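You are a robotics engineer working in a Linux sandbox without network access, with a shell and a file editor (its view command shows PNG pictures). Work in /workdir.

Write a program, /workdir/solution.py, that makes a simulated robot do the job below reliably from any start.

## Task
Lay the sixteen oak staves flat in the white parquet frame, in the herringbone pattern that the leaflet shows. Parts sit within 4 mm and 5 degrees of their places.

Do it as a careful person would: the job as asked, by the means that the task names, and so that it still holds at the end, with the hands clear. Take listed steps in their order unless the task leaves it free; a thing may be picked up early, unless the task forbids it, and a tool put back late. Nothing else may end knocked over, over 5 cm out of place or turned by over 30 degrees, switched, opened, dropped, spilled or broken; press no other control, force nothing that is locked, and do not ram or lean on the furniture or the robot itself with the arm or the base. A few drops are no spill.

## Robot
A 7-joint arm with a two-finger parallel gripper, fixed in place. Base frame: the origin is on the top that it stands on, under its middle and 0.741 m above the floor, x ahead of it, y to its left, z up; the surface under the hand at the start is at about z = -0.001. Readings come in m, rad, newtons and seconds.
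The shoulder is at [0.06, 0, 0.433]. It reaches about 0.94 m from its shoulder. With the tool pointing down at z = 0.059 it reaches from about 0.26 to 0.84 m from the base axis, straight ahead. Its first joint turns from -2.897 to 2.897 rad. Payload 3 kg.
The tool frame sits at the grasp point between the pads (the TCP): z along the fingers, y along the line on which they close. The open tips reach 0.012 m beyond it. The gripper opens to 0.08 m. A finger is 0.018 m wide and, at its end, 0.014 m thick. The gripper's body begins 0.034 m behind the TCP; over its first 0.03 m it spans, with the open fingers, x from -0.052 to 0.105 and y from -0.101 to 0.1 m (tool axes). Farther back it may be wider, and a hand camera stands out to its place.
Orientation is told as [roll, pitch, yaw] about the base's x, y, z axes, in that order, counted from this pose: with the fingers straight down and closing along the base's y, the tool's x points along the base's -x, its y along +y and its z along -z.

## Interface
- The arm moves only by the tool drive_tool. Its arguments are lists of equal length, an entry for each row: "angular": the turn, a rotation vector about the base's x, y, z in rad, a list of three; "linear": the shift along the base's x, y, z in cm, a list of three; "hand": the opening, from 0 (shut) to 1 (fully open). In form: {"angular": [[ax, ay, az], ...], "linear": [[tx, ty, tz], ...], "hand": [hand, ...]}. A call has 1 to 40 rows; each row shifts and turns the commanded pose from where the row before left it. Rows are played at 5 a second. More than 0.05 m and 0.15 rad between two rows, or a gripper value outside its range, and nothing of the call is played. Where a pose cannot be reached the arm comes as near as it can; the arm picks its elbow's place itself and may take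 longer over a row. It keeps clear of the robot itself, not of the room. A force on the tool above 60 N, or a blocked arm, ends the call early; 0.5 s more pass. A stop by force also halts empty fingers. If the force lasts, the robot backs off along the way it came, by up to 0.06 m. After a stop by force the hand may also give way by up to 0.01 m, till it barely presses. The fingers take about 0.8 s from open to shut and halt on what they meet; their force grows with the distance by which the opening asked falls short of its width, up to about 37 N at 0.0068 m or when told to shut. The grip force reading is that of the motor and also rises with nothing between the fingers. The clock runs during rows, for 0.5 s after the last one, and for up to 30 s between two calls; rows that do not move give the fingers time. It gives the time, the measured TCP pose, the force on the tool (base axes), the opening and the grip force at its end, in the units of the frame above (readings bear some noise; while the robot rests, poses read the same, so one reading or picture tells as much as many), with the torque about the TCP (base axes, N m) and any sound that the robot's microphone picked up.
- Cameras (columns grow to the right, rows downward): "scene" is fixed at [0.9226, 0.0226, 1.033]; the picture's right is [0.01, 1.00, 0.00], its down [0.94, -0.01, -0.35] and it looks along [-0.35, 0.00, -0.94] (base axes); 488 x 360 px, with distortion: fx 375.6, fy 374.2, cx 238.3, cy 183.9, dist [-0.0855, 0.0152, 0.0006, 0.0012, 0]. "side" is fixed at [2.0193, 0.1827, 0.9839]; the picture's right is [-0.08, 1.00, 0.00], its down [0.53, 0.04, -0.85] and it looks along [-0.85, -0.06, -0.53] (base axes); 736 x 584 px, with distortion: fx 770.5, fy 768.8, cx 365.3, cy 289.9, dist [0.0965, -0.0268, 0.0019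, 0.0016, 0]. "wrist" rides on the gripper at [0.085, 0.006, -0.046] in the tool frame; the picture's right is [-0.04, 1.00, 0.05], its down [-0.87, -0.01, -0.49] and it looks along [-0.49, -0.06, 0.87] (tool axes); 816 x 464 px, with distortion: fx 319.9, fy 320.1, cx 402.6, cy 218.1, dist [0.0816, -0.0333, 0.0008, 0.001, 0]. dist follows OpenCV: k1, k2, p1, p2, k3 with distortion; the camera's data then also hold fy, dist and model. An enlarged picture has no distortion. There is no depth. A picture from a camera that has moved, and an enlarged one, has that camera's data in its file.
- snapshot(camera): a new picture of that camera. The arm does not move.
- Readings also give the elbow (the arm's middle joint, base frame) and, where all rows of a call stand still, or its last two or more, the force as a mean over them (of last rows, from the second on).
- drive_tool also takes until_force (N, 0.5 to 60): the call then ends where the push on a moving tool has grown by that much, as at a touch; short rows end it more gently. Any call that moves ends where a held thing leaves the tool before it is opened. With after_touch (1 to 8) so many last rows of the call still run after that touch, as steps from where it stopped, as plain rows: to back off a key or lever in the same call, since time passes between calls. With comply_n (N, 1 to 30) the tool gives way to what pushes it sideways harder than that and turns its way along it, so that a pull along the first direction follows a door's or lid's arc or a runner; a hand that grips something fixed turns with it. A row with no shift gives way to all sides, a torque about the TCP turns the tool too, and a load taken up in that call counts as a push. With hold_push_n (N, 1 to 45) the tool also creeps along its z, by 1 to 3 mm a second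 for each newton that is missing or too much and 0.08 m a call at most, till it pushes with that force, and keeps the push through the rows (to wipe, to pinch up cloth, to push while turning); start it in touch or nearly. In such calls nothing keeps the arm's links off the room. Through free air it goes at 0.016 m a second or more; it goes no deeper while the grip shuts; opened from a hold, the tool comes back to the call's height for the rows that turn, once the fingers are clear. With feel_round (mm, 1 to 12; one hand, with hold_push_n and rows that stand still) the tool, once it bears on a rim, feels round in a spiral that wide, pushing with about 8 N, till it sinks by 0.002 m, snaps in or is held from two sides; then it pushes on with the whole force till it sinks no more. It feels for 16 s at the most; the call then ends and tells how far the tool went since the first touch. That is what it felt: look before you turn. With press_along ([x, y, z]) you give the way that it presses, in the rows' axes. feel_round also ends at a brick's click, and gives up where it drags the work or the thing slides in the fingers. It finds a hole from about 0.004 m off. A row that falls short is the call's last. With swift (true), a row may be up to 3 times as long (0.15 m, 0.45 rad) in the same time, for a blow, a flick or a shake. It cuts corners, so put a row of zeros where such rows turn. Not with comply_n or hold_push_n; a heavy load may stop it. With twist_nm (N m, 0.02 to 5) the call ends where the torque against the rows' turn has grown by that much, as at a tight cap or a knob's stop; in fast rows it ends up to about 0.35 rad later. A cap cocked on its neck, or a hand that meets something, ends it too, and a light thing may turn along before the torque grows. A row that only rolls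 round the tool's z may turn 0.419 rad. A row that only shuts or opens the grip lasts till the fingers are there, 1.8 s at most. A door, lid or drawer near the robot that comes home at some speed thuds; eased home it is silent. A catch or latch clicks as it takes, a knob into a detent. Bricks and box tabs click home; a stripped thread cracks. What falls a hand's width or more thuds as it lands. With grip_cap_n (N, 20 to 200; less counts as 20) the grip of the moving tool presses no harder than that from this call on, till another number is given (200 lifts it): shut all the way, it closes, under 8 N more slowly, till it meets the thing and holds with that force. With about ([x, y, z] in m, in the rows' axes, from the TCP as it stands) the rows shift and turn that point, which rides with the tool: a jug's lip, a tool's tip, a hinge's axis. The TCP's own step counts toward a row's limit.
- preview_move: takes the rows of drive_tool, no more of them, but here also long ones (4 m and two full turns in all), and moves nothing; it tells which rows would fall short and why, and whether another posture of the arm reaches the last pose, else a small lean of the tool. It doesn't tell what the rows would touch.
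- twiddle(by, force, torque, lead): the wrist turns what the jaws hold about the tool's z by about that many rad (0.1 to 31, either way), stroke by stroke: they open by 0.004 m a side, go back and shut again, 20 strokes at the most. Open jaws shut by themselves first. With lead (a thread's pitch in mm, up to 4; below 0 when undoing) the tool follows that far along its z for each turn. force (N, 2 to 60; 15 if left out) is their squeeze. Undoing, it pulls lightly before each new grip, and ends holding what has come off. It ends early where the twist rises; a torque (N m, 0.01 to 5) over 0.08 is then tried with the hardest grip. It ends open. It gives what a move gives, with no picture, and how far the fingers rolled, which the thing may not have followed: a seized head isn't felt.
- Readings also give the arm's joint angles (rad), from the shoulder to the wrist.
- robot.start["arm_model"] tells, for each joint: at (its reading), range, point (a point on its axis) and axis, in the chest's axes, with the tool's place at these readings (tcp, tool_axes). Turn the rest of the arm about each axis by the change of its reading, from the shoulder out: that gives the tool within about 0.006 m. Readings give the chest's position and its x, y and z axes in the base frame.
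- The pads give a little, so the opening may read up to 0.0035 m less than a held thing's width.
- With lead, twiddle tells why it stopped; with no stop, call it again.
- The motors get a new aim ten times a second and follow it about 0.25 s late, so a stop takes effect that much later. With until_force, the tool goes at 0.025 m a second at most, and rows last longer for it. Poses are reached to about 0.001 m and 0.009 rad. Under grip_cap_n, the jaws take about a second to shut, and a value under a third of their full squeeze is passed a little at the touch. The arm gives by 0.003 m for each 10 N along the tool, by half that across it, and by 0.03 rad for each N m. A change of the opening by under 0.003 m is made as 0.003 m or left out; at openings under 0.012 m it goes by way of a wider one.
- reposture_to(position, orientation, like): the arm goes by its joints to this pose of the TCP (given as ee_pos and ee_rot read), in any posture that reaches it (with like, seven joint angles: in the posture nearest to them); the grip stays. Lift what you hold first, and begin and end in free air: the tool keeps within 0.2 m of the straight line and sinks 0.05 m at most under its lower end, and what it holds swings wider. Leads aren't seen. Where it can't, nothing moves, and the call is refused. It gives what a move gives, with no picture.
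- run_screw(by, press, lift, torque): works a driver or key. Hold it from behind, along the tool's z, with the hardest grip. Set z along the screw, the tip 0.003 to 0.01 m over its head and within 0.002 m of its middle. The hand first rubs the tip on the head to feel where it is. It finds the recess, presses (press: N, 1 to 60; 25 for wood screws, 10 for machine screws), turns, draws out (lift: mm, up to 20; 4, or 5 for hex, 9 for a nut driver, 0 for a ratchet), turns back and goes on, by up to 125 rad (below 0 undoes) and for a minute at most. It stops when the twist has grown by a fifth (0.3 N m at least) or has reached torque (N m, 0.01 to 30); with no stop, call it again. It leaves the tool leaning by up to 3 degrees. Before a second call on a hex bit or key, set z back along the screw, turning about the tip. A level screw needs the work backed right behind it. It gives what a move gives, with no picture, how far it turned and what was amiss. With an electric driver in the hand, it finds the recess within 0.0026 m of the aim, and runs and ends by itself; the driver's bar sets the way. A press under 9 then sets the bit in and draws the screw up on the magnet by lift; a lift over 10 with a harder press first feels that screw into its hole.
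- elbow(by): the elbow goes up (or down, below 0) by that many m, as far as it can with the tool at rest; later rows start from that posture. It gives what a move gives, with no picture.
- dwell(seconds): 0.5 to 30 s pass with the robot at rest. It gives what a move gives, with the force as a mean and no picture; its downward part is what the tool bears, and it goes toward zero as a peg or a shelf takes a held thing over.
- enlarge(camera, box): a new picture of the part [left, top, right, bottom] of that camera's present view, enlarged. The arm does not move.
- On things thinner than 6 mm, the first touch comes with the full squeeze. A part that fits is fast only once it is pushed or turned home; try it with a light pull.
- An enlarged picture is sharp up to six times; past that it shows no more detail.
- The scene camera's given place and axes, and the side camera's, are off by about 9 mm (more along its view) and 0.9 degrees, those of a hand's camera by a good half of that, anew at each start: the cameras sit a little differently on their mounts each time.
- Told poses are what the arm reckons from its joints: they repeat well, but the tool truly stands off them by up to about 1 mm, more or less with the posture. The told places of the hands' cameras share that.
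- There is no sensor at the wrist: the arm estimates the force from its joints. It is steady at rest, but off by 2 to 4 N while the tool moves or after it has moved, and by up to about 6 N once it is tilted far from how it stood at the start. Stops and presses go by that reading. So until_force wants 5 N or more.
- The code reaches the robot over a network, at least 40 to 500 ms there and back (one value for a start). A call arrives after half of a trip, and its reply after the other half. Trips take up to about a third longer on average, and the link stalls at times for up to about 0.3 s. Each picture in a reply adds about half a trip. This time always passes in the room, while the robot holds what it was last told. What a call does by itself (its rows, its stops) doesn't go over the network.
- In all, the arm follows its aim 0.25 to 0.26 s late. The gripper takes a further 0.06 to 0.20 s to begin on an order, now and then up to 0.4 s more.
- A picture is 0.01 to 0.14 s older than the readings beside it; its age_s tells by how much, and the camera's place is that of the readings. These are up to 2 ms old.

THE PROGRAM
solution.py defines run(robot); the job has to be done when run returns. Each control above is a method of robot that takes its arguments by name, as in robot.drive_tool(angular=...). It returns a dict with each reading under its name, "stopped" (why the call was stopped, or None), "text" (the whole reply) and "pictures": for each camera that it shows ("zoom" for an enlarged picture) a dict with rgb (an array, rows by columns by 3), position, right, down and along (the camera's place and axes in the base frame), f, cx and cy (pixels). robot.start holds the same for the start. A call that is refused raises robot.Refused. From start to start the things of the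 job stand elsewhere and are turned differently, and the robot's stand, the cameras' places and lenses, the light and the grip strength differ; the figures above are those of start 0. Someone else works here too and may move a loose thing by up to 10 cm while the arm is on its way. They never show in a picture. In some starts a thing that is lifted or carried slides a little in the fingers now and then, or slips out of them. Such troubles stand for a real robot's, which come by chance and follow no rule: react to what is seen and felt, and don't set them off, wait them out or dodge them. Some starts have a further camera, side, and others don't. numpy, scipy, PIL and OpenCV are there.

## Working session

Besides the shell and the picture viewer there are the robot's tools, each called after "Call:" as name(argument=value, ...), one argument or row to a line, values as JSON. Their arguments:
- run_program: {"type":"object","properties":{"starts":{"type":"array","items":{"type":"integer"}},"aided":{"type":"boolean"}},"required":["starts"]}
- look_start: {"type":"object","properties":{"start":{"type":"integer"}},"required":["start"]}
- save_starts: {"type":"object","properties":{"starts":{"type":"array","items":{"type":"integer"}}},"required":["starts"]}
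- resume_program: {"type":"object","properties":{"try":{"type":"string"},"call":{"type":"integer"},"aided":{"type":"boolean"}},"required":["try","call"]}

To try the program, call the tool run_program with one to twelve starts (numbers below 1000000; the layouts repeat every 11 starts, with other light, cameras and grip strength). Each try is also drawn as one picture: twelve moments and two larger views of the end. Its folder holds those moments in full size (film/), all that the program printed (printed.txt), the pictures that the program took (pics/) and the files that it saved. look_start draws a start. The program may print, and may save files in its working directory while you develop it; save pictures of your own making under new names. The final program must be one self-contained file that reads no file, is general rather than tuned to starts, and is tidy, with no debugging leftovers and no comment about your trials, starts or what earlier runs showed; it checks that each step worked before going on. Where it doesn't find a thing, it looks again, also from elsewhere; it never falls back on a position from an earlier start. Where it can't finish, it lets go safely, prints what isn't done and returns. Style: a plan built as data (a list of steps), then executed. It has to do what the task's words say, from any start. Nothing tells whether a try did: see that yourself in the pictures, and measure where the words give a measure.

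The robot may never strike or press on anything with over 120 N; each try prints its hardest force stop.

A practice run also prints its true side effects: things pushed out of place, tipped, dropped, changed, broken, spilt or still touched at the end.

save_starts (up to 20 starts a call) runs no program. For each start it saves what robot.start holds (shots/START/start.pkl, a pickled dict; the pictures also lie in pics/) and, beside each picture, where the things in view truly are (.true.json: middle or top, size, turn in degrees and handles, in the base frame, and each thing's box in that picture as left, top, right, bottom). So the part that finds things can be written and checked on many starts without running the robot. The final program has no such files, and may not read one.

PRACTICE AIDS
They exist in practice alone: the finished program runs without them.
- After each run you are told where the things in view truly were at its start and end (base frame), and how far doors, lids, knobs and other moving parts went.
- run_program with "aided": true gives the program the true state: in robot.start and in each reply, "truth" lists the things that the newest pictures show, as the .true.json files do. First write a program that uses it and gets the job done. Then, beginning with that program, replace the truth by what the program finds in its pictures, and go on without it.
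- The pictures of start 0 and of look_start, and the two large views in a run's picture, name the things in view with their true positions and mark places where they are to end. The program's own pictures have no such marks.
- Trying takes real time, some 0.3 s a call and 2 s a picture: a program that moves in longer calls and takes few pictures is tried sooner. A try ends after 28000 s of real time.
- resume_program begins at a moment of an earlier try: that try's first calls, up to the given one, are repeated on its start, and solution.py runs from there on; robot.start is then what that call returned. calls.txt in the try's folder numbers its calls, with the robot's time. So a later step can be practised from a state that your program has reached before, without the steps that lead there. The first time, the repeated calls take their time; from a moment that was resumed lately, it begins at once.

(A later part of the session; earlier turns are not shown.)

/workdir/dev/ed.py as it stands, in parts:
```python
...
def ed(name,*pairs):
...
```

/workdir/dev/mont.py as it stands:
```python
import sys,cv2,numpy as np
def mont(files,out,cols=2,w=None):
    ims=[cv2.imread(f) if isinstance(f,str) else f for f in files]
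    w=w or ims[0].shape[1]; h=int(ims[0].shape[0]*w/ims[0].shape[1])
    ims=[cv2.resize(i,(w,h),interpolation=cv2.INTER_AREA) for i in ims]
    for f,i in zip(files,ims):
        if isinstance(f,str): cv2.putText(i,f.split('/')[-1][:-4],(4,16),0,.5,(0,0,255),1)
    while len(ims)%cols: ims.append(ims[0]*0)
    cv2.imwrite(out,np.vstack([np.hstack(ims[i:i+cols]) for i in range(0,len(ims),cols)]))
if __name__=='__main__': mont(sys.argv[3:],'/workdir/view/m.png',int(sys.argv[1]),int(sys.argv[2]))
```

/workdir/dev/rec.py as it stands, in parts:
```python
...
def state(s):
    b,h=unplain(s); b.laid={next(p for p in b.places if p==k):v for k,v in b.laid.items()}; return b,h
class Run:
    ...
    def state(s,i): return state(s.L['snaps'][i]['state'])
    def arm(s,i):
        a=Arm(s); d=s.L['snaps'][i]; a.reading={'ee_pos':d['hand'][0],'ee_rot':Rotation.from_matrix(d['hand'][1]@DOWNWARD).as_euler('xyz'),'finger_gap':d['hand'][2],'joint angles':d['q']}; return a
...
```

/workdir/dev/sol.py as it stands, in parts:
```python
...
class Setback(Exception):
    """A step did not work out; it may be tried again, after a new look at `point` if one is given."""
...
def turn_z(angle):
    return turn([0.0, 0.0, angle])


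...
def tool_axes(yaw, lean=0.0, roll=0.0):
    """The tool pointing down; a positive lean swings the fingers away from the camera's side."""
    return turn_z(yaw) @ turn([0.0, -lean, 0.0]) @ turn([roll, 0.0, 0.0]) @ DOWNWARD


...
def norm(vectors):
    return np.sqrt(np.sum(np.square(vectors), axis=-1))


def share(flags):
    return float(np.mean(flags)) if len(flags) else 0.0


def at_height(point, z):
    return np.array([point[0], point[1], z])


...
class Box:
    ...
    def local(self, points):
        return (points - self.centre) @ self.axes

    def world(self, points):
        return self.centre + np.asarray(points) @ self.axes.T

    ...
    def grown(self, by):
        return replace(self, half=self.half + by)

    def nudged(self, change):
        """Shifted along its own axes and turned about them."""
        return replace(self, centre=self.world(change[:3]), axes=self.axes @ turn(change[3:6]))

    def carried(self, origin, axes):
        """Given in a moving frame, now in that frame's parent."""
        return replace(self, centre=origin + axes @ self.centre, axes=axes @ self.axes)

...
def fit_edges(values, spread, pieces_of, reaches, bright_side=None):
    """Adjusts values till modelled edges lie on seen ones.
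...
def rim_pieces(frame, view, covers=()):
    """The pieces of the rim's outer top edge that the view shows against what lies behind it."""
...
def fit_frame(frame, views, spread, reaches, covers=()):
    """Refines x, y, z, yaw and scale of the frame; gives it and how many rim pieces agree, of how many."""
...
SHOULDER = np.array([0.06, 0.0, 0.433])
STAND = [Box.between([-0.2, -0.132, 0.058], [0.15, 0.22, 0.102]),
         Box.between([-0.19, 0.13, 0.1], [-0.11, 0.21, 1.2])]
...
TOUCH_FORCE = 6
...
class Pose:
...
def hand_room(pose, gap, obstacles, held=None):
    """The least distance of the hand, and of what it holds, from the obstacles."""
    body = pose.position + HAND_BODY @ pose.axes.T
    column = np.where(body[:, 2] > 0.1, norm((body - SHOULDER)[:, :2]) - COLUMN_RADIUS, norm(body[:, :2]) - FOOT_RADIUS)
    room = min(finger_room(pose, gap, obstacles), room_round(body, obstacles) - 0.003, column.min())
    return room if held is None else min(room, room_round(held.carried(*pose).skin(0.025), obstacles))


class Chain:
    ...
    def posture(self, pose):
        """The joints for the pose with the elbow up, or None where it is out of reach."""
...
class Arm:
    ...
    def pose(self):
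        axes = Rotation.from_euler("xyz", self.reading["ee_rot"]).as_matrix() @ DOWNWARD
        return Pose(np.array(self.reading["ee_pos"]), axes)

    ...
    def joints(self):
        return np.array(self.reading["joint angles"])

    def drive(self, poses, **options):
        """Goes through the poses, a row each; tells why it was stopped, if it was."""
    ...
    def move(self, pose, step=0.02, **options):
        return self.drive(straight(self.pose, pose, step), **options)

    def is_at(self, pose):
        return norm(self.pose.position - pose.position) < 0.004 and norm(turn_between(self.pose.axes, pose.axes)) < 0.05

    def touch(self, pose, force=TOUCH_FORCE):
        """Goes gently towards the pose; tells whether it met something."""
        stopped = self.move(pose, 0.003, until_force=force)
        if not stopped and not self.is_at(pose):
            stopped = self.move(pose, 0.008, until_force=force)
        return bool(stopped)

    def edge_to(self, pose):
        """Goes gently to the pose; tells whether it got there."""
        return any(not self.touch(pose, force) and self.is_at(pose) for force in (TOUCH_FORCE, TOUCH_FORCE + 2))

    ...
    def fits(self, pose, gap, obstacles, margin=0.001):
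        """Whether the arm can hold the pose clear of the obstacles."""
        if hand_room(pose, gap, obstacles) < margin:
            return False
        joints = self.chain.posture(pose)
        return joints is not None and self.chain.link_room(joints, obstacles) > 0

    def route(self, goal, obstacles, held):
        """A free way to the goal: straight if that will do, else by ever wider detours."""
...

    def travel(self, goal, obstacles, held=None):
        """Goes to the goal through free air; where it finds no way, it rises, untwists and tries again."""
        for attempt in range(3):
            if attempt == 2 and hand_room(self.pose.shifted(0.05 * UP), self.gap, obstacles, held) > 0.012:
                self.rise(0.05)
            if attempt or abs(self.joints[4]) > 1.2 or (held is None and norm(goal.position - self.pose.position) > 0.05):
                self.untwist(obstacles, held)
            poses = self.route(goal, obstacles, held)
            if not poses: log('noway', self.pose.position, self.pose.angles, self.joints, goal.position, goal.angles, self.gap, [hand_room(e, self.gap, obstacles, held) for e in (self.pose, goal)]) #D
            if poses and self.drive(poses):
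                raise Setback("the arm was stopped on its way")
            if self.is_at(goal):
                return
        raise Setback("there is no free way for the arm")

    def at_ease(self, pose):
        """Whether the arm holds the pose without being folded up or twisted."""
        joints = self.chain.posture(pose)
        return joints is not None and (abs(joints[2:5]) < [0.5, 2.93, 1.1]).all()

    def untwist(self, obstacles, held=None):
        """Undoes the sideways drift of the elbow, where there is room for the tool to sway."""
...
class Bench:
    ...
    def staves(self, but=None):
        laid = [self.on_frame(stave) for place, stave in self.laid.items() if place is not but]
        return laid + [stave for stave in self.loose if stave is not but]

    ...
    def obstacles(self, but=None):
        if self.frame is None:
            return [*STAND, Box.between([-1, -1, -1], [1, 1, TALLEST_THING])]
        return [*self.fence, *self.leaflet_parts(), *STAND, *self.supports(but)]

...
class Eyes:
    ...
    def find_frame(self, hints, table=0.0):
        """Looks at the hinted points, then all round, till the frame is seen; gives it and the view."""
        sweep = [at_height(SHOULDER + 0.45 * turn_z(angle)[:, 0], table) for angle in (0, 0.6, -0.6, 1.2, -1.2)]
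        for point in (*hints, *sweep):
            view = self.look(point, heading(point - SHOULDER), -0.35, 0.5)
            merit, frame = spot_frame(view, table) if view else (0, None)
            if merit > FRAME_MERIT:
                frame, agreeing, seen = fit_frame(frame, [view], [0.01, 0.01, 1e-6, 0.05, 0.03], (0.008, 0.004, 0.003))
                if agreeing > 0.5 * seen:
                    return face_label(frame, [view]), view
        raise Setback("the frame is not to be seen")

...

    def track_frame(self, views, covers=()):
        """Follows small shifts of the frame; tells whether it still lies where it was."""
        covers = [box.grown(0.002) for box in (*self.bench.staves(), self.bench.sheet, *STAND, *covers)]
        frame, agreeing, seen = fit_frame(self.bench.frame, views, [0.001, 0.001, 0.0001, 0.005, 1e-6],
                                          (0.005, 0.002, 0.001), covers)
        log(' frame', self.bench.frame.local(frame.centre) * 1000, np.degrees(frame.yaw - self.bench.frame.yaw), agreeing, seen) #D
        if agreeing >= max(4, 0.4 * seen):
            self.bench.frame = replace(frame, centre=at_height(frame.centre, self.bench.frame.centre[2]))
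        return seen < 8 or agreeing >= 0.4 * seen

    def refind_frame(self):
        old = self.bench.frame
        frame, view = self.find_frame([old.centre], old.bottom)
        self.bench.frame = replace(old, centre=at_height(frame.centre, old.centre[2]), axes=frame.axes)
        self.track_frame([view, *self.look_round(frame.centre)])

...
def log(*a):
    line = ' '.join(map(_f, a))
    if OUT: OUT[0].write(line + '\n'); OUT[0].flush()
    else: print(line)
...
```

```bash
cd /workdir && cat src/d_staves.py; cat dev/suffix.py dev/rec.py dev/rep.py dev/ed.py; ls dev; ls
```

```text
# ---------------------------------------------------------------- the staves

FLAT = np.array([0.004, 0.004, 1e-6, 1e-6, 1e-6, 0.1])
FREE = np.array([0.004, 0.004, 0.003, 0.08, 0.08, 0.1])
TOP_SIDES = ([1, 0, 1], [-1, 0, 1], [0, 1, 1], [0, -1, 1])


def table_tint(frame, views):
    """The table's colour as logarithms: the commonest, and the coolest, one beside the frame."""
    grid = plane_grid(at_height(frame.centre, frame.bottom), frame.axes, (0.42, 0.14), 0.006)
    points = grid[frame.distance(grid) > 0.02]
    logs = np.log(np.concatenate([view.colours(points)[view.shows(points)] for view in views]) + 6)
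    logs = logs[logs[:, 1] > np.percentile(logs[:, 1], 25)]
    warm = logs[:, 0] - logs[:, 2]
    low, high = np.percentile(warm, [10, 45])
    return logs[(warm > low) & (warm < high)].mean(axis=0)


def woodiness(rgb, tint):
    """From 0 for the table's colour to 1 for oak."""
    return np.clip(((np.log(rgb + 6) - tint) @ [1, -0.5, -0.5] - 0.07) / 0.12, 0, 1)


def paleness(rgb, tint):
    """Above 0 for pale oak, below 0 for dark oak."""
    red, green, blue = np.moveaxis(np.log(rgb + 6) - tint, -1, 0)
    return (green - blue) - 1.2 * (red - green) + 0.25 * (red - 0.18)


def wrong_colour(stave, rgb, tint):
    return share(paleness(rgb, tint) * (-1 if stave.pale else 1) > 0.08) > 0.5


def top_points(stave, step=0.004):
    return plane_grid(stave.world([0, 0, stave.half[2]]), stave.axes, stave.half - 0.004, step).reshape(-1, 3)


def overlap(stave, other):
    return other.distance(top_points(stave) - stave.half[2] * stave.axes[:, 2]).min() < 0


def seen_pieces(stave, view, covers):
    """The pieces of a stave's bevelled edges that the view shows; low edges in their own shadow are left out."""
    pieces, faces = box_outline(stave.half, 0.01, 0.002)
    facing = (faces * (stave.local(view.eye) - pieces.mean(axis=1) * stave.half)[:, None]).sum(axis=2)
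    keep = (facing > 0).any(axis=1) & ((faces @ stave.axes[2]).min(axis=1) > -0.7)
    keep[keep] = view.shows(stave.world(pieces[keep].mean(axis=1) * stave.half), covers)
    nearer = np.eye(2)[facing.argmax(axis=1)]
    inset = np.where((facing.sum(axis=1) > 0)[:, None], nearer, 1 - nearer)
    inset[(facing > 0).all(axis=1)] = 0.5
    return (pieces - BEVEL * (inset[..., None] * faces).sum(axis=1)[:, None] / stave.half)[keep]


def fit_stave(stave, views, spread, reaches, covers=()):
    """Refines a stave's pose; gives it and how well its edges agree."""
    def pieces_of(values, _):
        chosen = [(view, seen_pieces(stave.nudged(values), view, covers) * stave.half) for view in views]
        return lambda trial: [(view, stave.nudged(trial).world(pieces)) for view, pieces in chosen if len(pieces)]

    values, agree = fit_edges(np.zeros(6), spread, pieces_of, reaches)
    return stave.nudged(values), share(agree) if len(agree) > 7 else 0.0


def search_pose(stave, views, spread, covers=(), count=300):
    """Tries many poses round the given one, ever closer together, and keeps the best outline."""
    chance = np.random.default_rng(0)
    chosen = [(view, seen_pieces(stave, view, covers) * stave.half) for view in views]
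    chosen = sorted((item for item in chosen if len(item[1])), key=lambda item: -len(item[1]))[:4]
    best = np.zeros((1, 6))
    for shrink, blur in ((1, 4), (0.4, 2), (0.2, 2), (0.1, 1)):
        changes = best[np.arange(count) % len(best)] + chance.normal(size=(count, 6)) * spread * shrink
        changes = np.vstack([np.zeros(6), best, changes])
        turns = Rotation.from_rotvec(changes[:, 3:]).as_matrix()
        merit = np.zeros(len(changes))
        for view, pieces in chosen:
            tried = stave.world(np.einsum("nij,pej->npei", turns, pieces) + changes[:, None, None, :3])
            near = norm(view.eye - stave.centre) < 0.22
            merit += view.edge_merit(tried, blur if near else max(1, blur // 2)).sum(axis=1)
        merit *= 1 - 0.01 * norm(changes / spread)
        best = changes[np.argsort(-merit)[:count // 25]]
    return stave.nudged(best[0]) if chosen else stave


def with_grain(stave, view):
    """A square stave with its x along the grain that its top shows."""
    grid = plane_grid(stave.world([0, 0, stave.half[2]]), stave.axes, stave.half - 0.003, 0.0005)
    light = np.log(view.colours(grid).mean(axis=2) + 6)

    def stripes(image):
        thirds = np.array([part.mean(axis=1) for part in np.array_split(image, 3, axis=1)])
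        first, second, third = thirds - ndimage.gaussian_filter1d(thirds, 6, axis=1, mode="nearest")
        return (first * second + second * third + first * third)[3:-3].mean()

    log('grain', stave.kind, stripes(light) * 1e4, stripes(light.T) * 1e4) #D
    return stave if stripes(light) >= stripes(light.T) else stave.nudged([0, 0, 0, 0, 0, np.pi / 2])


def face_colours(stave, views, covers=()):
    points = top_points(stave)
    return np.concatenate([view.colours(points)[view.shows(points, covers)] for view in views])


def wood_map(grid, thick, views, tint, covers):
    """For each point of a level grid: is there wood from it up to a stave's thickness in all views?"""
    doubt, weight = np.zeros(grid.shape[:2]), np.zeros(grid.shape[:2])
    for view in views:
        top = grid + thick * UP
        counts = view.shows(top, covers) * np.clip(view.steepness(top) - 0.45, 0, None)
        wood = np.minimum(*(woodiness(view.colours(level), tint) for level in (top, grid + 0.006 * UP)))
        doubt += counts * (1 - wood) ** 2
        weight += counts
    return (np.exp(-6 * doubt / np.maximum(weight, 1e-6)) * (weight > 0.02)).astype(np.float32)


def stave_guesses(grid, wood, step, scale):
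    """Rectangles of the staves' sizes that hold wood and have none round them."""
    guesses = []
    for yaw in np.radians(np.arange(0, 180, 5)):
        image, back = turned_image(wood, yaw)
        for cells in (1, 2, 3):
            size = 2 * stave_half(cells, scale)[:2] / step
            inside, core, whole = (window_mean(image, size + more) for more in (-1, 1, 5))
            ring = (whole * np.prod(size + 5) - core * np.prod(size + 1)) / (np.prod(size + 5) - np.prod(size + 1))
            merit = inside - 0.8 * ring
            for row, column in np.argwhere((merit > 0.2) & (merit == cv2.dilate(merit, np.ones((9, 9))))):
                x, y = back @ [column, row, 1]
                centre = grid[0, 0] + x * (grid[0, 1] - grid[0, 0]) + y * (grid[1, 0] - grid[0, 0])
                half = stave_half(cells, scale)
                axes = turn_z(yaw + heading(grid[0, 1] - grid[0, 0]))
                guesses.append((merit[row, column], Stave(centre + half[2] * UP, axes, half, cells)))
    kept = []
    for merit, guess in sorted(guesses, key=lambda item: -item[0]):
        rivals = [(better, other) for better, other in kept if norm(other.centre - guess.centre) < 0.07]
        if not any(other.distance(guess.centre) < 0 and (merit < better - 0.2 or (
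                other.cells == guess.cells and norm(other.centre - guess.centre) < 0.02)) for better, other in rivals):
            kept.append((merit, guess))
    return kept


def weakest_side(stave, views, covers):
    """How clearly the least clear of the four top edges shows."""
    pieces, faces = box_outline(stave.half, 0.007, 0.004)
    sides = faces.sum(axis=1)
    pieces = stave.world(pieces * stave.half)
    merits = np.array([view.edge_merit(pieces, 1) for view in views])
    shown = np.array([view.shows(pieces.mean(axis=1), covers) for view in views])
    counted = [shown & (sides == side).all(axis=1) for side in TOP_SIDES]
    return min(share(merits[chosen]) for chosen in counted)


def find_staves(area, scale, views, tint, covers, known=()):
    """What may be staves lying flat within the area, a level box on the table, with merits, best first."""
    step = 0.002
    grid = plane_grid(area.centre, area.axes, area.half, step)
    wood = wood_map(grid, THICK * scale, views, tint, covers)
    for box in (*covers, *known):
        wood[box.distance(grid + 0.005 * UP) < 0.001] = 0
    judged = []
    for merit, guess in stave_guesses(grid, wood, step, scale):
        above = [view for view in views if view.steepness(guess.centre) > 0.45]
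        stave = search_pose(guess, above, FLAT, (*covers, *known), 100)
        stave, agreement = fit_stave(stave, above, FLAT, (0.002, 0.002), (*covers, *known))
        if agreement > 0.4 and len(face_colours(stave, above, covers)):
            stave.pale = bool(np.median(paleness(face_colours(stave, above, covers), tint)) > 0)
            judged.append(((merit + agreement + weakest_side(stave, above, covers)) / 3, stave))
    found = []
    for merit, stave in sorted(judged, key=lambda item: -item[0] - 0.03 * item[1].cells):
        if not any(overlap(stave, other) for other in (*known, *(other for _, other in found))):
            found.append((merit, stave))
    return found


def resting_poses(half, point, supports):
    """The middles and axes with which a box can come to rest on the supports near the point."""
    step, point = 0.002, at_height(point, 0)
    grid = plane_grid(point, np.eye(3), (0.18, 0.18), step)
    ground = np.max([np.where(box.distance(grid + box.centre[2] * UP) < -0.003, box.top, -1) for box in supports],
                    axis=0).astype(np.float32)
    spots = plane_grid(np.zeros(3), np.eye(3), (0.09, 0.09), 3 * step).reshape(-1, 3)
    sole = Box(-half[2] * UP, np.eye(3), half * [1, 1, 0]).skin(0.007)[::2]
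    tilts = np.array([turn([roll, pitch * min(1, 0.03 / half[0]), 0])
                      for roll, pitch in itertools.product(np.linspace(-0.75, 0.75, 11), repeat=2)])

    def cells_of(points):
        return np.rint(points / step).astype(int) @ [1, len(grid), 0]

    for yaw in np.arange(0, np.pi / 2 if half[0] == half[1] else np.pi, 0.005 / norm(half[:2])):
        axes = turn_z(yaw) @ tilts
        feet = np.einsum("tij,pj->tpi", axes, sole).astype(np.float32)
        under = ground.take(ground.size // 2 + cells_of(spots)[:, None, None] + cells_of(feet))
        heights = (under - feet[..., 2]).max(axis=2)
        yield point + spots + np.outer(heights.min(axis=1), UP), axes[heights.argmin(axis=1)]


def find_fallen(model, point, views, tint, supports, covers):
    """The merit and pose of a stave like the model that may lie on edge or on other things near the point."""
    guesses, kept, judged = [], [], [(0.0, None)]
    for half in (model.half, model.half[[0, 2, 1]]):
        pieces, faces = box_outline(half, 0.01, 0.003)
        sides = faces.sum(axis=1)
        pieces, sides = pieces[sides[:, 2] > 0] * half, sides[sides[:, 2] > 0]
        for centres, axes in resting_poses(half, point, supports):
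            lines = centres[:, None, None] + np.einsum("nij,pej->npei", axes, pieces)
            merits = np.mean([view.edge_merit(lines, 3) for view in views], axis=0)
            weakest = np.min([merits[:, (sides == side).all(axis=1)].mean(axis=1) for side in TOP_SIDES], axis=0)
            merit = merits.mean(axis=1) + weakest
            guesses += [(merit[k], replace(model, centre=centres[k], axes=axes[k], half=half))
                        for k in np.argsort(-merit)[:20]]
    for _, guess in sorted(guesses, key=lambda item: -item[0]):
        if len(kept) < 80 and all(guess.offset(other) > 0.008 for other in kept):
            kept.append(guess)
    for guess in kept:
        stave, agreement = fit_stave(search_pose(guess, views, FREE, covers, 150), views, FREE, (0.002, 0.002), covers)
        colours = face_colours(stave, views, covers)
        sunk = min(box.distance(stave.skin(0.007)).min() for box in supports)
        if share(woodiness(colours, tint)) > 0.5 and abs(sunk) < 0.004 and not wrong_colour(stave, colours, tint):
            judged.append(((2 * agreement + weakest_side(stave, views, covers)) / 3, stave))
    return max(judged, key=lambda item: item[0])




import pickle, time, traceback, copy
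JOBS, SNAPS, OUT = [], [], []
def _f(a):
    if isinstance(a, (np.ndarray, list)):
        a = np.array(a, float); return '[' + ' '.join(f'{x:.3f}' if abs(a).max() < .9 else f'{x:.1f}' for x in a.ravel()) + ']'
    return f'{a:.3g}' if isinstance(a, (float, np.floating)) else str(a)
def log(*a):
    line = ' '.join(map(_f, a))
    if OUT: OUT[0].write(line + '\n'); OUT[0].flush()
    else: print(line)
def dump(eyes, picture):
    SNAPS.append(dict(pic={k: v for k, v in picture.items() if k != 'rgb'}, hand=(*eyes.arm.pose, eyes.arm.gap), mount=eyes.mount, q=eyes.arm.joints,
                      state=_plain((eyes.bench, JOBS[0].held))))
    log('  pic', len(SNAPS) - 1)
def _plain(x):
    if isinstance(x, (list, tuple)): return [_plain(i) for i in x]
    if isinstance(x, dict): return ('dict', [(_plain(k), _plain(v)) for k, v in x.items()])
    if hasattr(x, '__dataclass_fields__'): return (type(x).__name__, [(k, _plain(getattr(x, k))) for k in x.__dataclass_fields__])
    return x
FUMBLE = 0
def fumble(job):
    c = np.random.default_rng()
    if c.random() < FUMBLE:
        a = job.arm; k = c.choice([.15, .5, 1, 1])
        p = Pose(a.pose.position + k * np.append(job.bench.frame.axes[:2, :2] @ c.uniform([-.06, -.08], [.06, .03]), c.uniform(0, .02)), tool_axes(a.pose.angles[0] + k * c.uniform(-.8, .8)))
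        if a.fits(p, .06, job.bench.obstacles(), .01):
            job.travel(p); o = a.opening; a.open_to(.06); a.rise(.012); a.open_to(o); log('FUMBLE', job.held.kind, p.position)
_run = run
def run(robot):
    OUT.append(open('out.txt', 'w'))
    try: _run(robot)
    except Exception: log(traceback.format_exc()); print('CRASH')
    end = robot.snapshot(camera='wrist').get('truth')
    log('END', JOBS[0].arm.reading['time'], round(time.process_time()))
    pickle.dump(dict(snaps=SNAPS, end=end, start={k: v for k, v in robot.start.items() if k != 'pictures'}, state=_plain((JOBS[0].bench, JOBS[0].held))), open('log.pkl', 'wb'))
from load import *
import sol
def unplain(x):
    if isinstance(x,list): return [unplain(i) for i in x]
    if isinstance(x,tuple):
        if x[0]=='dict': return {unplain(k):unplain(v) for k,v in x[1]}
        return getattr(sol,x[0])(**{k:unplain(v) for k,v in x[1]})
    return x
def state(s):
    b,h=unplain(s); b.laid={next(p for p in b.places if p==k):v for k,v in b.laid.items()}; return b,h
class Run:
    def __init__(s,name):
        s.dir=sorted(glob.glob(f'/workdir/runs/*{name}' if '_' in str(name) else f'/workdir/runs/*_start{name}'))[-1]
        s.L=pickle.load(open(s.dir+'/log.pkl','rb')); s.start=s.L['start']
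        s.pics=[f for f in sorted(glob.glob(s.dir+'/pics/*.png')+glob.glob(s.dir+'/pics/*.jpg')) if not f.split('/')[-1].startswith('000')]
    def view(s,i):
        d=s.L['snaps'][i]; return View(dict(d['pic'],rgb=cv2.imread(s.pics[i if i>=0 else i-1])[:,:,::-1]),d['hand'],d['mount'])
    def state(s,i): return state(s.L['snaps'][i]['state'])
    def arm(s,i):
        a=Arm(s); d=s.L['snaps'][i]; a.reading={'ee_pos':d['hand'][0],'ee_rot':Rotation.from_matrix(d['hand'][1]@DOWNWARD).as_euler('xyz'),'finger_gap':d['hand'][2],'joint angles':d['q']}; return a
    def shown(s,i,k=1):
        v=s.view(i); b,h=s.state(i)
        return draw(v,[b.frame,*b.staves()]+([h.carried(*v.hand[:2])] if h else []),k=k)
from rec import *
import re
for d in sorted(glob.glob(f'/workdir/runs/{sys.argv[1]}_start*'),key=lambda d:int(d.split('start')[-1])):
    r=Run(d.split('/')[-1]); b,_=state(r.L['state']); T=r.L['end']; msg=''
    if T and b.places:
        F=[t for t in T if 'frame' in t['name']]
        if F:
            c=np.array(F[0]['centre']); E=[]
            for t in T:
                if 'stave' in t['name']: E.append(min(norm((np.array(t['centre'])-c)@b.frame.axes-b.ideal(p).centre) for p in b.places if p.kind==t['name'])*1000)
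            F0=[t for t in r.start['truth'] if 'frame' in t['name']]
            msg=f'ok {sum(e<4 for e in E)}/{len(E)} worst {max([e for e in E if e<10] or [0]):.1f} frame moved {norm(np.array(F0[0]["centre"])-c)*1000:.0f}'
    print('==',d.split('/')[-1],'laid',len(b.laid),msg); step=''; n=collections.Counter()
    for l in open(d+'/out.txt'):
        if l.startswith('STEP'): step=''.join(re.findall(r'(?:column|row) (\d)',l))
        elif re.search(sys.argv[2] if len(sys.argv)>2 else 'SETB|STOP|SOUND|Error|File|noway|^short|skim|END|failed',l): n[l[:30]]+=1; n[l[:30]]<3 and sum(n.values())<22 and print('  ',step,l.rstrip().replace('; the commanded pose is now the measured one','')[:190])
import glob
def ed(name,*pairs):
    p=glob.glob(f'/workdir/src/{name}*.py')[0]; s=open(p).read()
    for a,b in zip(pairs[::2],pairs[1::2]):
        if isinstance(a,tuple):
            i=s.index(a[0]); j=s.index(a[1],i+1) if a[1] else len(s); s=s[:i]+b+s[j:]
        else:
            assert s.count(a)==1,(s.count(a),a); s=s.replace(a,b)
    open(p,'w').write(s)
base.py
build.py
cal.pkl
ed.py
geo.py
load.py
m1.py
m2.py
m3.py
mont.py
rec.py
rep.py
sheets.pkl
sol.py
staves.pkl
suffix.py
t1.py
t10.py
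t11.py
t12.py
t13.py
t2.py
t3.py
t4.py
t5.py
t6.py
t7.py
t8.py
t9.py
dev
pics
runs
shots
solution.py
src
src_011
start0
view
```

```bash
cd /workdir && cat dev/load.py dev/build.py; sed -n 1,80p runs/014_start0/out.txt | grep -v '  pic' | cut -c1-200; grep -h ' frame' runs/01[014]_start*/out.txt | awk '{a=$(NF-1); s=$NF; b=(s<3?"0-2":s<8?"3-7":s<20?"8-19":"20+"); n[b]++; if (a<0.8*s) bad[b]++} END {for (b in n) print b, n[b], bad[b]}'
```

```text
import glob,pickle,sys,time
src=''.join(open(f).read() for f in sorted(glob.glob('/workdir/src/*.py')))
src+=open('/workdir/dev/suffix.py').read()
if open('/workdir/dev/sol.py').read()!=src: open('/workdir/dev/sol.py','w').write(src)
from sol import *
from mont import mont
np.set_printoptions(precision=4,suppress=True,linewidth=200)
def survey(s):
    L=pickle.load(open(glob.glob(f'/workdir/runs/00[67]_start{s}/log.pkl')[0],'rb'))
    V=[View(l['pic'],(np.array(l['pos']),Rotation.from_euler('xyz',l['rot']).as_matrix()@DOWNWARD,l['gap'])) for l in L[:-1]]
    return V,L[-1]
def draw(view,boxes,im=None,col=(0,255,0),k=1):
    if im is None: im=cv2.resize(np.clip(view.rgb[:,:,::-1]*1.2,0,255).astype(np.uint8),None,fx=k,fy=k,interpolation=cv2.INTER_CUBIC)
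    for b in boxes:
        P,F=box_outline(b.half,.01,0); e=b.local(view.eye)/b.half
        P=P[((F@e)>1).any(1)]
        u,ok=view.project(b.world(P*b.half))
        for (p,q),o in zip(((u+.5)*k-.5)*16,ok.all(1)):
            if o: cv2.line(im,tuple(p.astype(int)),tuple(q.astype(int)),col,1,cv2.LINE_AA,4)
    return im
STARTS=(11,1,2,3,4,5,6,7,8,9,10)
import glob,sys
src=''.join(open(f).read() for f in sorted(glob.glob('/workdir/src/*.py')))
if 'final' in sys.argv: src=''.join(l for l in src.splitlines(True) if not l.rstrip().endswith('#D'))
else: src+=open('/workdir/dev/suffix.py').read()
compile(src,'s','exec'); open('/workdir/solution.py','w').write(src); print(len(src.splitlines()),'lines')
STEP survey the bench 0 0
calibrate 9 [-1.7 5.1 8.1 -4.7 -1.1 1.5] [0.510 0.067 0.012] 0.866 0.922 0.993
calibrate 11 [-1.5 4.6 8.9 -5.4 -1.5 1.7] [0.510 0.067 0.011] 0.866 0.923 0.938
leaflet [0.009 0.250 0.133] 0.948
STEP read the leaflet 65.8 5
pattern 192
STEP find the staves 75.5 5
  stock long dark stave [0.103 -0.269 0.010] 0.506
STEP lay the short pale stave at column 1, row 6 75.5 19
 see short pale stave [-0.290 -0.037 0.000] [-0.000 -0.000 0.231] 1 1
 grip short pale stave [0.293 -0.108 0.010] 0.0625 -0.743 [-0.189 -0.472 0.661]
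 see short pale stave [-0.090 0.136 -0.012] [0.011 -0.172 -0.125] 1 1
 frame [0.0 1.1 0.0] -0.159 0 7
 insert [-0.7 148.3 -185.2 0.7] h 11.1 7.36 err [0.169 0.046] [0.357 -0.288 0.060] [0.2 1.4 1.3]
 see short pale stave [-0.424 -0.038 -0.006] [0.126 -0.195 0.062] 1 1
 frame [0.0 0.9 0.0] -0.111 0 7
 insert [-0.7 148.3 -185.2 0.7] h 11.1 7.46 err [-0.302 -0.666] [0.063 0.126 0.122] [-0.3 0.3 1.0]
 see short pale stave [0.564 0.052 0.015] [0.044 -0.020 -0.161] 1 1
 frame [0.000 -0.317 -0.001] 0.0619 0 7
 insert [-0.7 148.3 -185.2 0.7] h 11.1 7.5 err [0.247 -0.265] [0.107 0.146 -0.040] [1.1 2.9 -0.3]
 see short pale stave [-0.129 0.166 0.048] [-0.226 0.022 0.038] 1 1
 frame [0.000 -0.505 -0.002] 0.0437 0 4
 insert [-0.7 148.3 -185.2 0.7] h 11 7.47 err [0.662 -0.245] [-0.056 -0.011 -0.001] [-1.4 -0.2 2.5]
 see short pale stave [-0.042 -0.268 0.074] [-0.150 0.036 0.032] 1 1
 frame [0.000 0.139 0.001] -0.000188 0 4
 insert [-0.7 148.3 -185.2 0.7] h 11.1 7.62 err [-0.177 -0.731] [0.236 -0.230 0.029] [-0.5 2.1 0.3]
SETBACK the short pale stave does not go into its slot 139 18 None
 park [0.299 -0.088 0.010] False
 frame [1.5 -2.6 0.1] -0.0797 107 144
 see short pale stave [0.715 -0.236 -0.000] [-0.000 -0.000 0.119] 1 1
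 grip short pale stave [0.299 -0.088 0.010] 0.0625 -0.743 [0.156 -0.361 0.061]
 see short pale stave [1.1 -0.0 0.0] [0.236 -0.184 0.061] 1 1
 frame [0.001 0.619 0.003] -0.0551 0 7
 insert [-0.7 148.3 -185.2 0.7] h 11.2 8.13 err [-0.287 -0.036] [0.023 0.046 -0.075] [1.7 1.0 -1.1]
 see short pale stave [-0.357 -0.149 0.003] [0.127 0.100 -0.035] 1 1
 frame [0.000 -0.226 -0.001] 0.0646 0 4
 insert [-0.7 148.3 -185.2 0.7] h 11.4 8.19 err [0.884 -0.703] [0.067 -0.234 -0.052] [1.2 0.9 1.9]
 see short pale stave [0.378 0.386 -0.039] [0.143 0.183 0.168] 1 1
 frame [0.001 0.690 0.003] -0.0687 0 7
 insert [-0.7 148.3 -185.2 0.7] h 11.4 8.23 err [-0.310 -0.419] [0.119 -0.014 0.059] [-1.6 3.1 0.6]
 see short pale stave [-0.199 -0.294 -0.038] [0.018 0.167 0.036] 1 1
 frame [0.001 0.789 0.003] -0.0851 0 4
 insert [-0.7 148.3 -185.2 0.7] h 11.3 8.24 err [-0.058 0.352] [0.266 -0.012 0.094] [-2.2 0.7 1.1]
 see short pale stave [-0.138 0.185 0.032] [-0.086 -0.082 0.030] 1 1
 frame [0.001 0.618 0.002] -0.0811 0 4
 insert [-0.7 148.3 -185.2 0.7] h 11 8.2 err [-0.367 -0.354] [0.060 0.052 0.068] [0.6 -0.1 2.0]
SETBACK the short pale stave does not go into its slot 226 27 None
 park [0.302 -0.089 0.010] False
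 frame [0.1 1.0 0.0] 0.0156 110 144
8-19 142 1
20+ 173 7
3-7 83 40
0-2 6 
```

```bash
cd /workdir/dev && cat > e1.py <<'E'
from ed import ed
ed('b_',('def fit_frame','def calibrate_mount'),'''def fit_frame(frame, views, spread, reaches, covers=()):
    """Refines x, y, z, yaw and scale of the frame; gives it and, for each side, which of its pieces agree."""
    chosen = []

    def moved(values):
        return replace(frame.nudged([*values[:3], 0, 0, values[3]]), half=frame.half * (1 + values[4]))

    def pieces_of(values, _):
        chosen[:] = [(view, rim_pieces(moved(values), view, covers)) for view in views]
        return lambda trial: [(view, moved(trial).world(pieces * moved(trial).half))
                              for view, pieces in chosen if len(pieces)]

    values, agree = fit_edges(np.zeros(5), spread, pieces_of, reaches, frame.world([0, 0, frame.half[2]]))
    middles = np.concatenate([pieces for _, pieces in chosen]).mean(axis=1)
    return moved(values), [agree[side * middles[:, axis] > 0.99] for axis in (0, 1) for side in (-1, 1)]


''')
E
python3 e1.py; cat > t14.py <<'E'
from rec import *
for name in sys.argv[1:]:
    r=Run(name); bad=[]; two=0; n=0; weak=[]
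    for i in range(12,len(r.L['snaps'])):
        b,h=r.state(i)
        if b.sheet is None: continue
        v=r.view(i)
        cov=[x.grown(.002) for x in (*b.staves(),b.sheet,*STAND,*([h.carried(*v.hand[:2])] if h else []))]
        f,S=fit_frame(b.frame,[v],[.001,.001,.0001,.005,1e-6],(.005,.002,.001),cov)
        if any(len(s)>=3 and s.mean()<.6 for s in S): bad.append((i,'H' if h else '',' '.join(f'{s.sum()}/{len(s)}' for s in S)))
        if h:
            n+=1; ok=min(S[0].sum()+S[1].sum(),S[2].sum()+S[3].sum())>=3; two+=ok
            if not ok: weak.append(len(b.laid))
    print(name,'held pics',n,'two sides',two,weak,'bad',len(bad),bad[:8])
E
python3 t14.py 014_start2 014_start6 014_start7 014_start9 014_start5 011_start1 011_start3 2>&1 | tail -20
```

```text
014_start2 held pics 16 two sides 8 [4, 6, 9, 11, 12, 13, 14, 15] bad 1 [(21, 'H', '11/11 0/3 0/0 5/5')]
014_start6 held pics 16 two sides 6 [0, 1, 2, 3, 9, 11, 12, 13, 14, 15] bad 0 []
014_start7 held pics 16 two sides 12 [11, 13, 14, 15] bad 0 []
014_start9 held pics 16 two sides 5 [0, 2, 3, 6, 7, 9, 11, 12, 13, 14, 15] bad 0 []
014_start5 held pics 7 two sides 7 [] bad 7 [(13, '', '0/0 15/15 0/6 18/18'), (37, '', '0/0 9/9 0/6 23/23'), (38, '', '0/0 9/9 0/6 22/22'), (40, '', '0/0 9/9 3/6 23/23'), (42, '', '0/0 9/9 0/6 23/23'), (43, '', '0/0 9/9 0/6 22/22'), (44, '', '0/0 9/9 0/6 22/22')]
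011_start1 held pics 21 two sides 15 [0, 11, 12, 13, 14, 15] bad 0 []
011_start3 held pics 24 two sides 16 [0, 1, 7, 9, 11, 13, 14, 15] bad 0 []
```

```bash
cd /workdir && grep -n -B12 -m1 noway runs/014_start5/out.txt | cut -c1-230; grep noway runs/014_start5/out.txt | sed -n 2,4p | cut -c1-230; cat dev/t7.py | head -40
```

```text
129-  pic 34
130- see long pale stave [-0.750 -0.096 -0.000] [-0.000 -0.000 0.026] 1 1
131- grip long pale stave [0.206 -0.206 0.004] 0.444 -0.751 [0.050 0.124 0.183]
132- park [0.070 -0.260 0.004] False
133-  pic 35
134- see square pale stave [1.1 -0.1 -0.0] [-0.000 -0.000 -0.082] 0.909 1
135-grain square pale stave -0.107 42.7
136- drag square pale stave [0.185 -0.005 0.004] [0.005 -0.176 -0.000] [-3.0 -0.1 -0.7] True -0.441 [-0.7 5.8 7.8] None
137-  pic 36
138-  pic 37
139- see square pale stave [0.161 -0.472 0.000] [0.000 0.000 -0.027] 0.9 1
140-grain square pale stave -0.0196 20
141:noway [0.201 -0.197 0.158] [-0.9 -0.5 0.0] [0.8 1.3 -1.3 2.7 1.3 1.6 -0.9] [0.220 -0.200 0.035] [-1.6 -0.0 -0.0] 0 [0.027 0.008]
noway [0.201 -0.197 0.158] [-0.9 -0.5 0.0] [0.8 1.3 -1.3 2.7 1.3 1.6 -0.9] [0.220 -0.200 0.035] [-1.6 -0.0 -0.0] 0 [0.027 0.008]
noway [0.201 -0.197 0.208] [-0.9 -0.5 0.0] [0.9 1.3 -1.5 2.8 1.1 1.6 -0.9] [0.220 -0.200 0.035] [-1.6 -0.0 -0.0] 0 [0.027 0.008]
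noway [0.202 -0.197 0.158] [-1.0 -0.5 -0.0] [0.8 1.3 -1.4 2.7 1.3 1.6 -0.9] [0.220 -0.201 0.035] [-0.054 -0.026 0.017] 0 [0.027 0.008]
from load import *
cal=pickle.load(open('cal.pkl','rb')); sheets=pickle.load(open('sheets.pkl','rb')); ST=pickle.load(open('staves.pkl','rb'))
class R: pass
V,T=survey(2); [v.remount(cal[2][0]) for v in V]; places=laying_order(read_pattern(sheets[2],V[7]))
def setup(s):
    r=R(); r.start=pickle.load(open(f'/workdir/shots/{s}/start.pkl','rb')); arm=Arm(r)
    b=Bench(cal[s][1],sheets[s],places=places,loose=list(ST[s])); b.stake_out(); return arm,b
if __name__=='__main__':
  for s in map(int,sys.argv[1:]):
    arm,b=setup(s)
    line=f'{s}: '
    hard=[x.centre for x in b.loose if not any(grips(arm,x,b.obstacles(x)))]
    for p in places:
        t=time.time()
        C=sorted([x for x in b.loose if (x.cells,x.pale)==(p.cells,p.pale)],key=lambda x:-min(o.distance(x.centre) for o in (*STAND,b.sheet)))
        G=[(g,placing(arm,b,p,x.relative(*g.pose))) for x in C for g in grips(arm,x,b.obstacles(x))]
        if G: g,pl=min(G,key=lambda g:g[0].cost+g[1][1]*50+4*min([.2]+[norm(h-g[0].stave.centre) for h in hard])); st=g.stave
        else:
          for st in C:
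                d=freeing_drag(arm,b,st)
                if d: break
          f=lambda a,n=2:','.join(f'{x:.{n}f}' for x in a)
          if not d or norm(d.start.angles[1:])>.55: line+=f'[{st.cells} {f(st.centre[:2])} '+(f'>{f((d.moved.centre-d.stave.centre)[:2])} a {f(d.start.angles)}' if d else 'NONE')+f' {time.time()-t:.0f}s] '
          else: line+='d '
        b.loose.remove(st); b.laid[p]=b.ideal(p)
    print(line,flush=True)
```

```bash
cd /workdir/dev && cat > e1.py <<'E'
from ed import ed
ed('e_',('    def travel','    def at_ease'),'''    def follow_route(self, goal, obstacles, held):
        poses = self.route(goal, obstacles, held)
        if not poses: log('noway', self.pose.position, self.pose.angles, self.joints, goal.position, goal.angles, self.gap, [hand_room(e, self.gap, obstacles, held) for e in (self.pose, goal)]) #D
        if poses and self.drive(poses):
            raise Setback("the arm was stopped on its way")
        return self.is_at(goal)

    def travel(self, goal, obstacles, held=None):
        """Goes to the goal through free air; where it finds no way, it tries again from easier postures."""
        for attempt in range(4):
            if attempt > 1:
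                self.retreat(obstacles, held, 0.15 * (attempt - 1))
            far = norm(goal.position - self.pose.position) > 0.05
            if attempt or abs(self.joints[4]) > 1.2 or (far and held is None):
                self.untwist(obstacles, held)
            if self.follow_route(goal, obstacles, held):
                return
        raise Setback("there is no free way for the arm")

    def retreat(self, obstacles, held, height):
        """Goes out to open air, where the arm is neither folded nor stretched."""
        for azimuth, reach in itertools.product(self.pose.azimuth * np.array([0.8, 0.4, 0]), (0.42, 0.34)):
            rest = Pose(at_height(SHOULDER + reach * turn_z(azimuth)[:, 0], height), tool_axes(azimuth))
            if self.fits(rest, self.gap, obstacles, margin=0.02) and self.follow_route(rest, obstacles, held):
                return

''',
('    def touch','    def edge_to'),'''    def touch(self, pose, force=TOUCH_FORCE, step=0.0015):
        """Goes gently towards the pose; tells whether it met something."""
        stopped = self.move(pose, step, until_force=force)
        if not stopped and not self.is_at(pose):
            stopped = self.move(pose, 0.003, until_force=force)
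        return bool(stopped)

''',
'return any(not self.touch(pose, force) and self.is_at(pose) for force in (TOUCH_FORCE, TOUCH_FORCE + 2))',
'return any(not self.touch(pose, TOUCH_FORCE + more, 0.0025) and self.is_at(pose) for more in (0, 2))')
ed('g_',('    def track_frame','    def refind_frame'),'''    def track_frame(self, views, covers=()):
        """Follows small shifts of the frame; tells whether it still lies where it was."""
        covers = [box.grown(0.002) for box in (*self.bench.staves(), self.bench.sheet, *STAND, *covers)]
        frame, ways = fit_frame(self.bench.frame, views, [0.001, 0.001, 0.0001, 0.005, 1e-6],
                                (0.005, 0.002, 0.001), covers)
        log(' frame', self.bench.frame.local(frame.centre) * 1000, np.degrees(frame.yaw - self.bench.frame.yaw), *(f'{a.sum()}/{len(a)}' for a in ways)) #D
        in_place = all(len(agree) < 3 or share(agree) > 0.5 for agree in ways)
        if in_place and sum(map(sum, ways)) >= 4:
            self.bench.frame = replace(frame, centre=at_height(frame.centre, self.bench.frame.centre[2]))
        return in_place

''',
'''                frame, agreeing, seen = fit_frame(frame, [view], [0.01, 0.01, 1e-6, 0.05, 0.03], (0.008, 0.004, 0.003))
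                if agreeing > 0.5 * seen:''','''                frame, ways = fit_frame(frame, [view], [0.01, 0.01, 1e-6, 0.05, 0.03], (0.008, 0.004, 0.003))
                if share(np.concatenate(ways)) > 0.5:''')
ed('b_','gives it and, for each side, which of its pieces agree','gives it and, for each pair of sides, which pieces agree',
'[agree[side * middles[:, axis] > 0.99] for axis in (0, 1) for side in (-1, 1)]','[agree[abs(middles[:, axis]) > 0.99] for axis in (0, 1)]')
E
python3 e1.py; cat > t15.py <<'E'
from rec import *
r=Run('014_start5'); b,h=r.state(37); a=r.arm(37); ob=b.obstacles()
print(a.pose.position,a.pose.angles,a.joints,a.chain.posture(a.pose),a.chain.low,a.chain.high)
for height in (.15,.3):
  for azimuth, reach in itertools.product(a.pose.azimuth * np.array([0.8, 0.4, 0]), (0.42, 0.34)):
    rest = Pose(at_height(SHOULDER + reach * turn_z(azimuth)[:, 0], height), tool_axes(azimuth))
    t=time.time(); f=a.fits(rest,a.gap,ob,.02); w=f and a.route(rest,ob,None); print(height,round(azimuth,2),reach,f,w and len(w),round(time.time()-t,1))
# joints at look poses over runs
Q=[]
for n in ('014_start2','014_start5','014_start6','014_start7','014_start9'):
    r=Run(n)
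    for i,d in enumerate(r.L['snaps']):
        if d['hand'][0][2]>.1:
            a=r.arm(i); p=a.chain.posture(a.pose); Q.append((p[3],abs(a.joints-p).max()))
Q=np.array(Q)
for lo,hi in ((0,2.6),(2.6,2.7),(2.7,2.8),(2.8,2.85),(2.85,3)): m=(Q[:,0]>lo)&(Q[:,0]<=hi); print(lo,hi,m.sum(),np.sort(Q[m,1])[-4:])
E
python3 t15.py; grep -h FELL /workdir/runs/01[0-4]_start*/out.txt | cut -c1-260 | head -5
```

```text
[ 0.2011 -0.1966  0.1578] [-0.948 -0.503  0.   ] [ 0.817  1.339 -1.349  2.738  1.276  1.574 -0.902] [-0.9476  0.0791  0.      2.8617  0.0002  0.7039  0.0003] [-2.8223 -1.6879 -2.8223  0.82   -2.8223 -0.536  -3.6077] [2.8223 1.6879 2.8223 2.9969 2.8223 3.0841 2.0369]
0.15 -0.76 0.42 True 7 0.0
0.15 -0.76 0.34 True 5 0.0
0.15 -0.38 0.42 True 9 0.0
0.15 -0.38 0.34 True 7 0.0
0.15 -0.0 0.42 False False 0.0
0.15 -0.0 0.34 False False 0.0
0.3 -0.76 0.42 True 8 0.0
0.3 -0.76 0.34 True 7 0.0
0.3 -0.38 0.42 True 10 0.0
0.3 -0.38 0.34 True 8 0.0
0.3 -0.0 0.42 True 13 0.0
0.3 -0.0 0.34 True 11 0.0
0 2.6 83 [0.8543 0.8706 0.8738 0.9716]
2.6 2.7 20 [1.195  1.3706 1.4687 1.5955]
2.7 2.8 13 [1.0303 1.2248 1.3991 1.7808]
2.8 2.85 4 [0.0498 0.155  1.0467 1.1087]
2.85 3 14 [1.7632 1.7634 1.7646 1.8032]
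```

```bash
cd /workdir && grep -n -B9 -A4 'STOP' runs/014_start7/out.txt | cut -c1-330; grep -n -i -B3 -A2 'above\|60 N' runs/014_start7/calls.txt | cut -c1-300 | head -20
```

```text
169- home [0.012 -0.389] [-0.5 -2.1 -2.1]
170-  pic 52
171- frame [-0.096 0.036 0.007] -0.014 32 32
172- see short pale stave [-0.028 0.387 0.000] [-0.000 0.000 0.794] 1 1
173- laid [-0.1 1.0] 0.794 proud -0.185
174-STEP lay the long pale stave at column 1, row 1 624 70
175-  pic 53
176- see long pale stave [-0.312 -0.167 0.000] [0.000 0.000 -0.237] 1 1
177- grip long pale stave [0.739 0.340 0.004] 0.0625 -0.851 [-0.158 0.006 -0.759]
178:STOP stopped in row 5: the held thing left the tool; the commanded pose is now the measured one [0.658 0.252 0.062] [-0.3 1.2 0.8 1.6 -1.1 0.8 -0.8] [1.3 -0.4 -1.3]
179-SETBACK the arm was stopped on its way 639 54 stopped in row 5: the held thing left the tool; the commanded pose is now the measured one
180-  pic 54
181-  pic 55
182-  pic 56
183- frame [-0.047 -0.314 0.023] 0.0534 94 94
184- stray long pale stave [0.703 0.291 0.004] 1.76 0.0422 False 0.942
185-  pic 57
186- see long pale stave [-0.280 -0.109 -0.000] [-0.000 -0.000 -0.189] 1 1
187- grip long pale stave [0.703 0.291 0.004] 0.0625 -0.851 [0.018 0.734 0.541]
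188:STOP stopped in row 4: the held thing left the tool; the commanded pose is now the measured one [0.703 0.292 0.063] [0.1 1.1 0.3 1.4 -0.5 0.7 -1.1] [1.1 -1.3 -1.6]
189-SETBACK the long pale stave slipped out of the fingers 689 58 stopped in row 4: the held thing left the tool; the commanded pose is now the measured one
190-  pic 58
191-  pic 59
192-  pic 60
--
250- home [0.317 0.161] [0.6 -1.4 -1.0]
251-  pic 74
252- frame [0.202 -0.064 0.005] 0.0134 15 15
253- see long pale stave [-0.298 -0.094 0.000] [0.000 0.000 -0.516] 1 1
254- laid [-0.9 0.8] -0.516 proud -0.0846
255-STEP lay the square dark stave at column 4, row 1 922 109
256-  pic 75
257- see square dark stave [-0.168 -0.391 0.000] [0.000 0.000 0.332] 0.955 1
258-grain square dark stave 12.2 0.286
259:STOP stopped in row 6: the force on the tool passed its limit at 60 N (the readings are from after the stop); the commanded pose is now the measured one [0.189 -0.058 0.029] [-1.0 0.7 0.3 2.8 -1.5 0.6 -2.4] [0.200 0.600 -0.500]
260- drag square dark stave [0.189 -0.058 0.004] [0.096 -0.080 0.000] [3.2 0.5 0.0] True -0.165 [-1.4 1.4 7.2] None
261-  pic 76
262-  pic 77
263- see square dark stave [0.015 -0.105 0.000] [-0.000 0.000 -0.029] 1 1
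```

```bash
cd /workdir && grep -n '' runs/014_start7/calls.txt | awk -F'[: ]+' '{print}' | sed -n '1,3p' | cut -c1-300; awk '{for(i=1;i<=NF;i++) if ($i+0>925 && $i+0<975 && i<5) {print; break}}' runs/014_start7/calls.txt | cut -c1-260 | head -20
```

```text
1:1 3.6 s drive_tool
2:2 4.0 s snapshot
3:3 7.7 s drive_tool
423 935.0 s drive_tool
424 938.7 s drive_tool
425 939.1 s snapshot
426 941.5 s drive_tool
427 943.8 s reposture_to
428 953.2 s drive_tool
429 962.1 s drive_tool
430 963.4 s drive_tool
431 965.4 s drive_tool
432 971.2 s drive_tool
433 972.4 s drive_tool
434 973.5 s drive_tool
```

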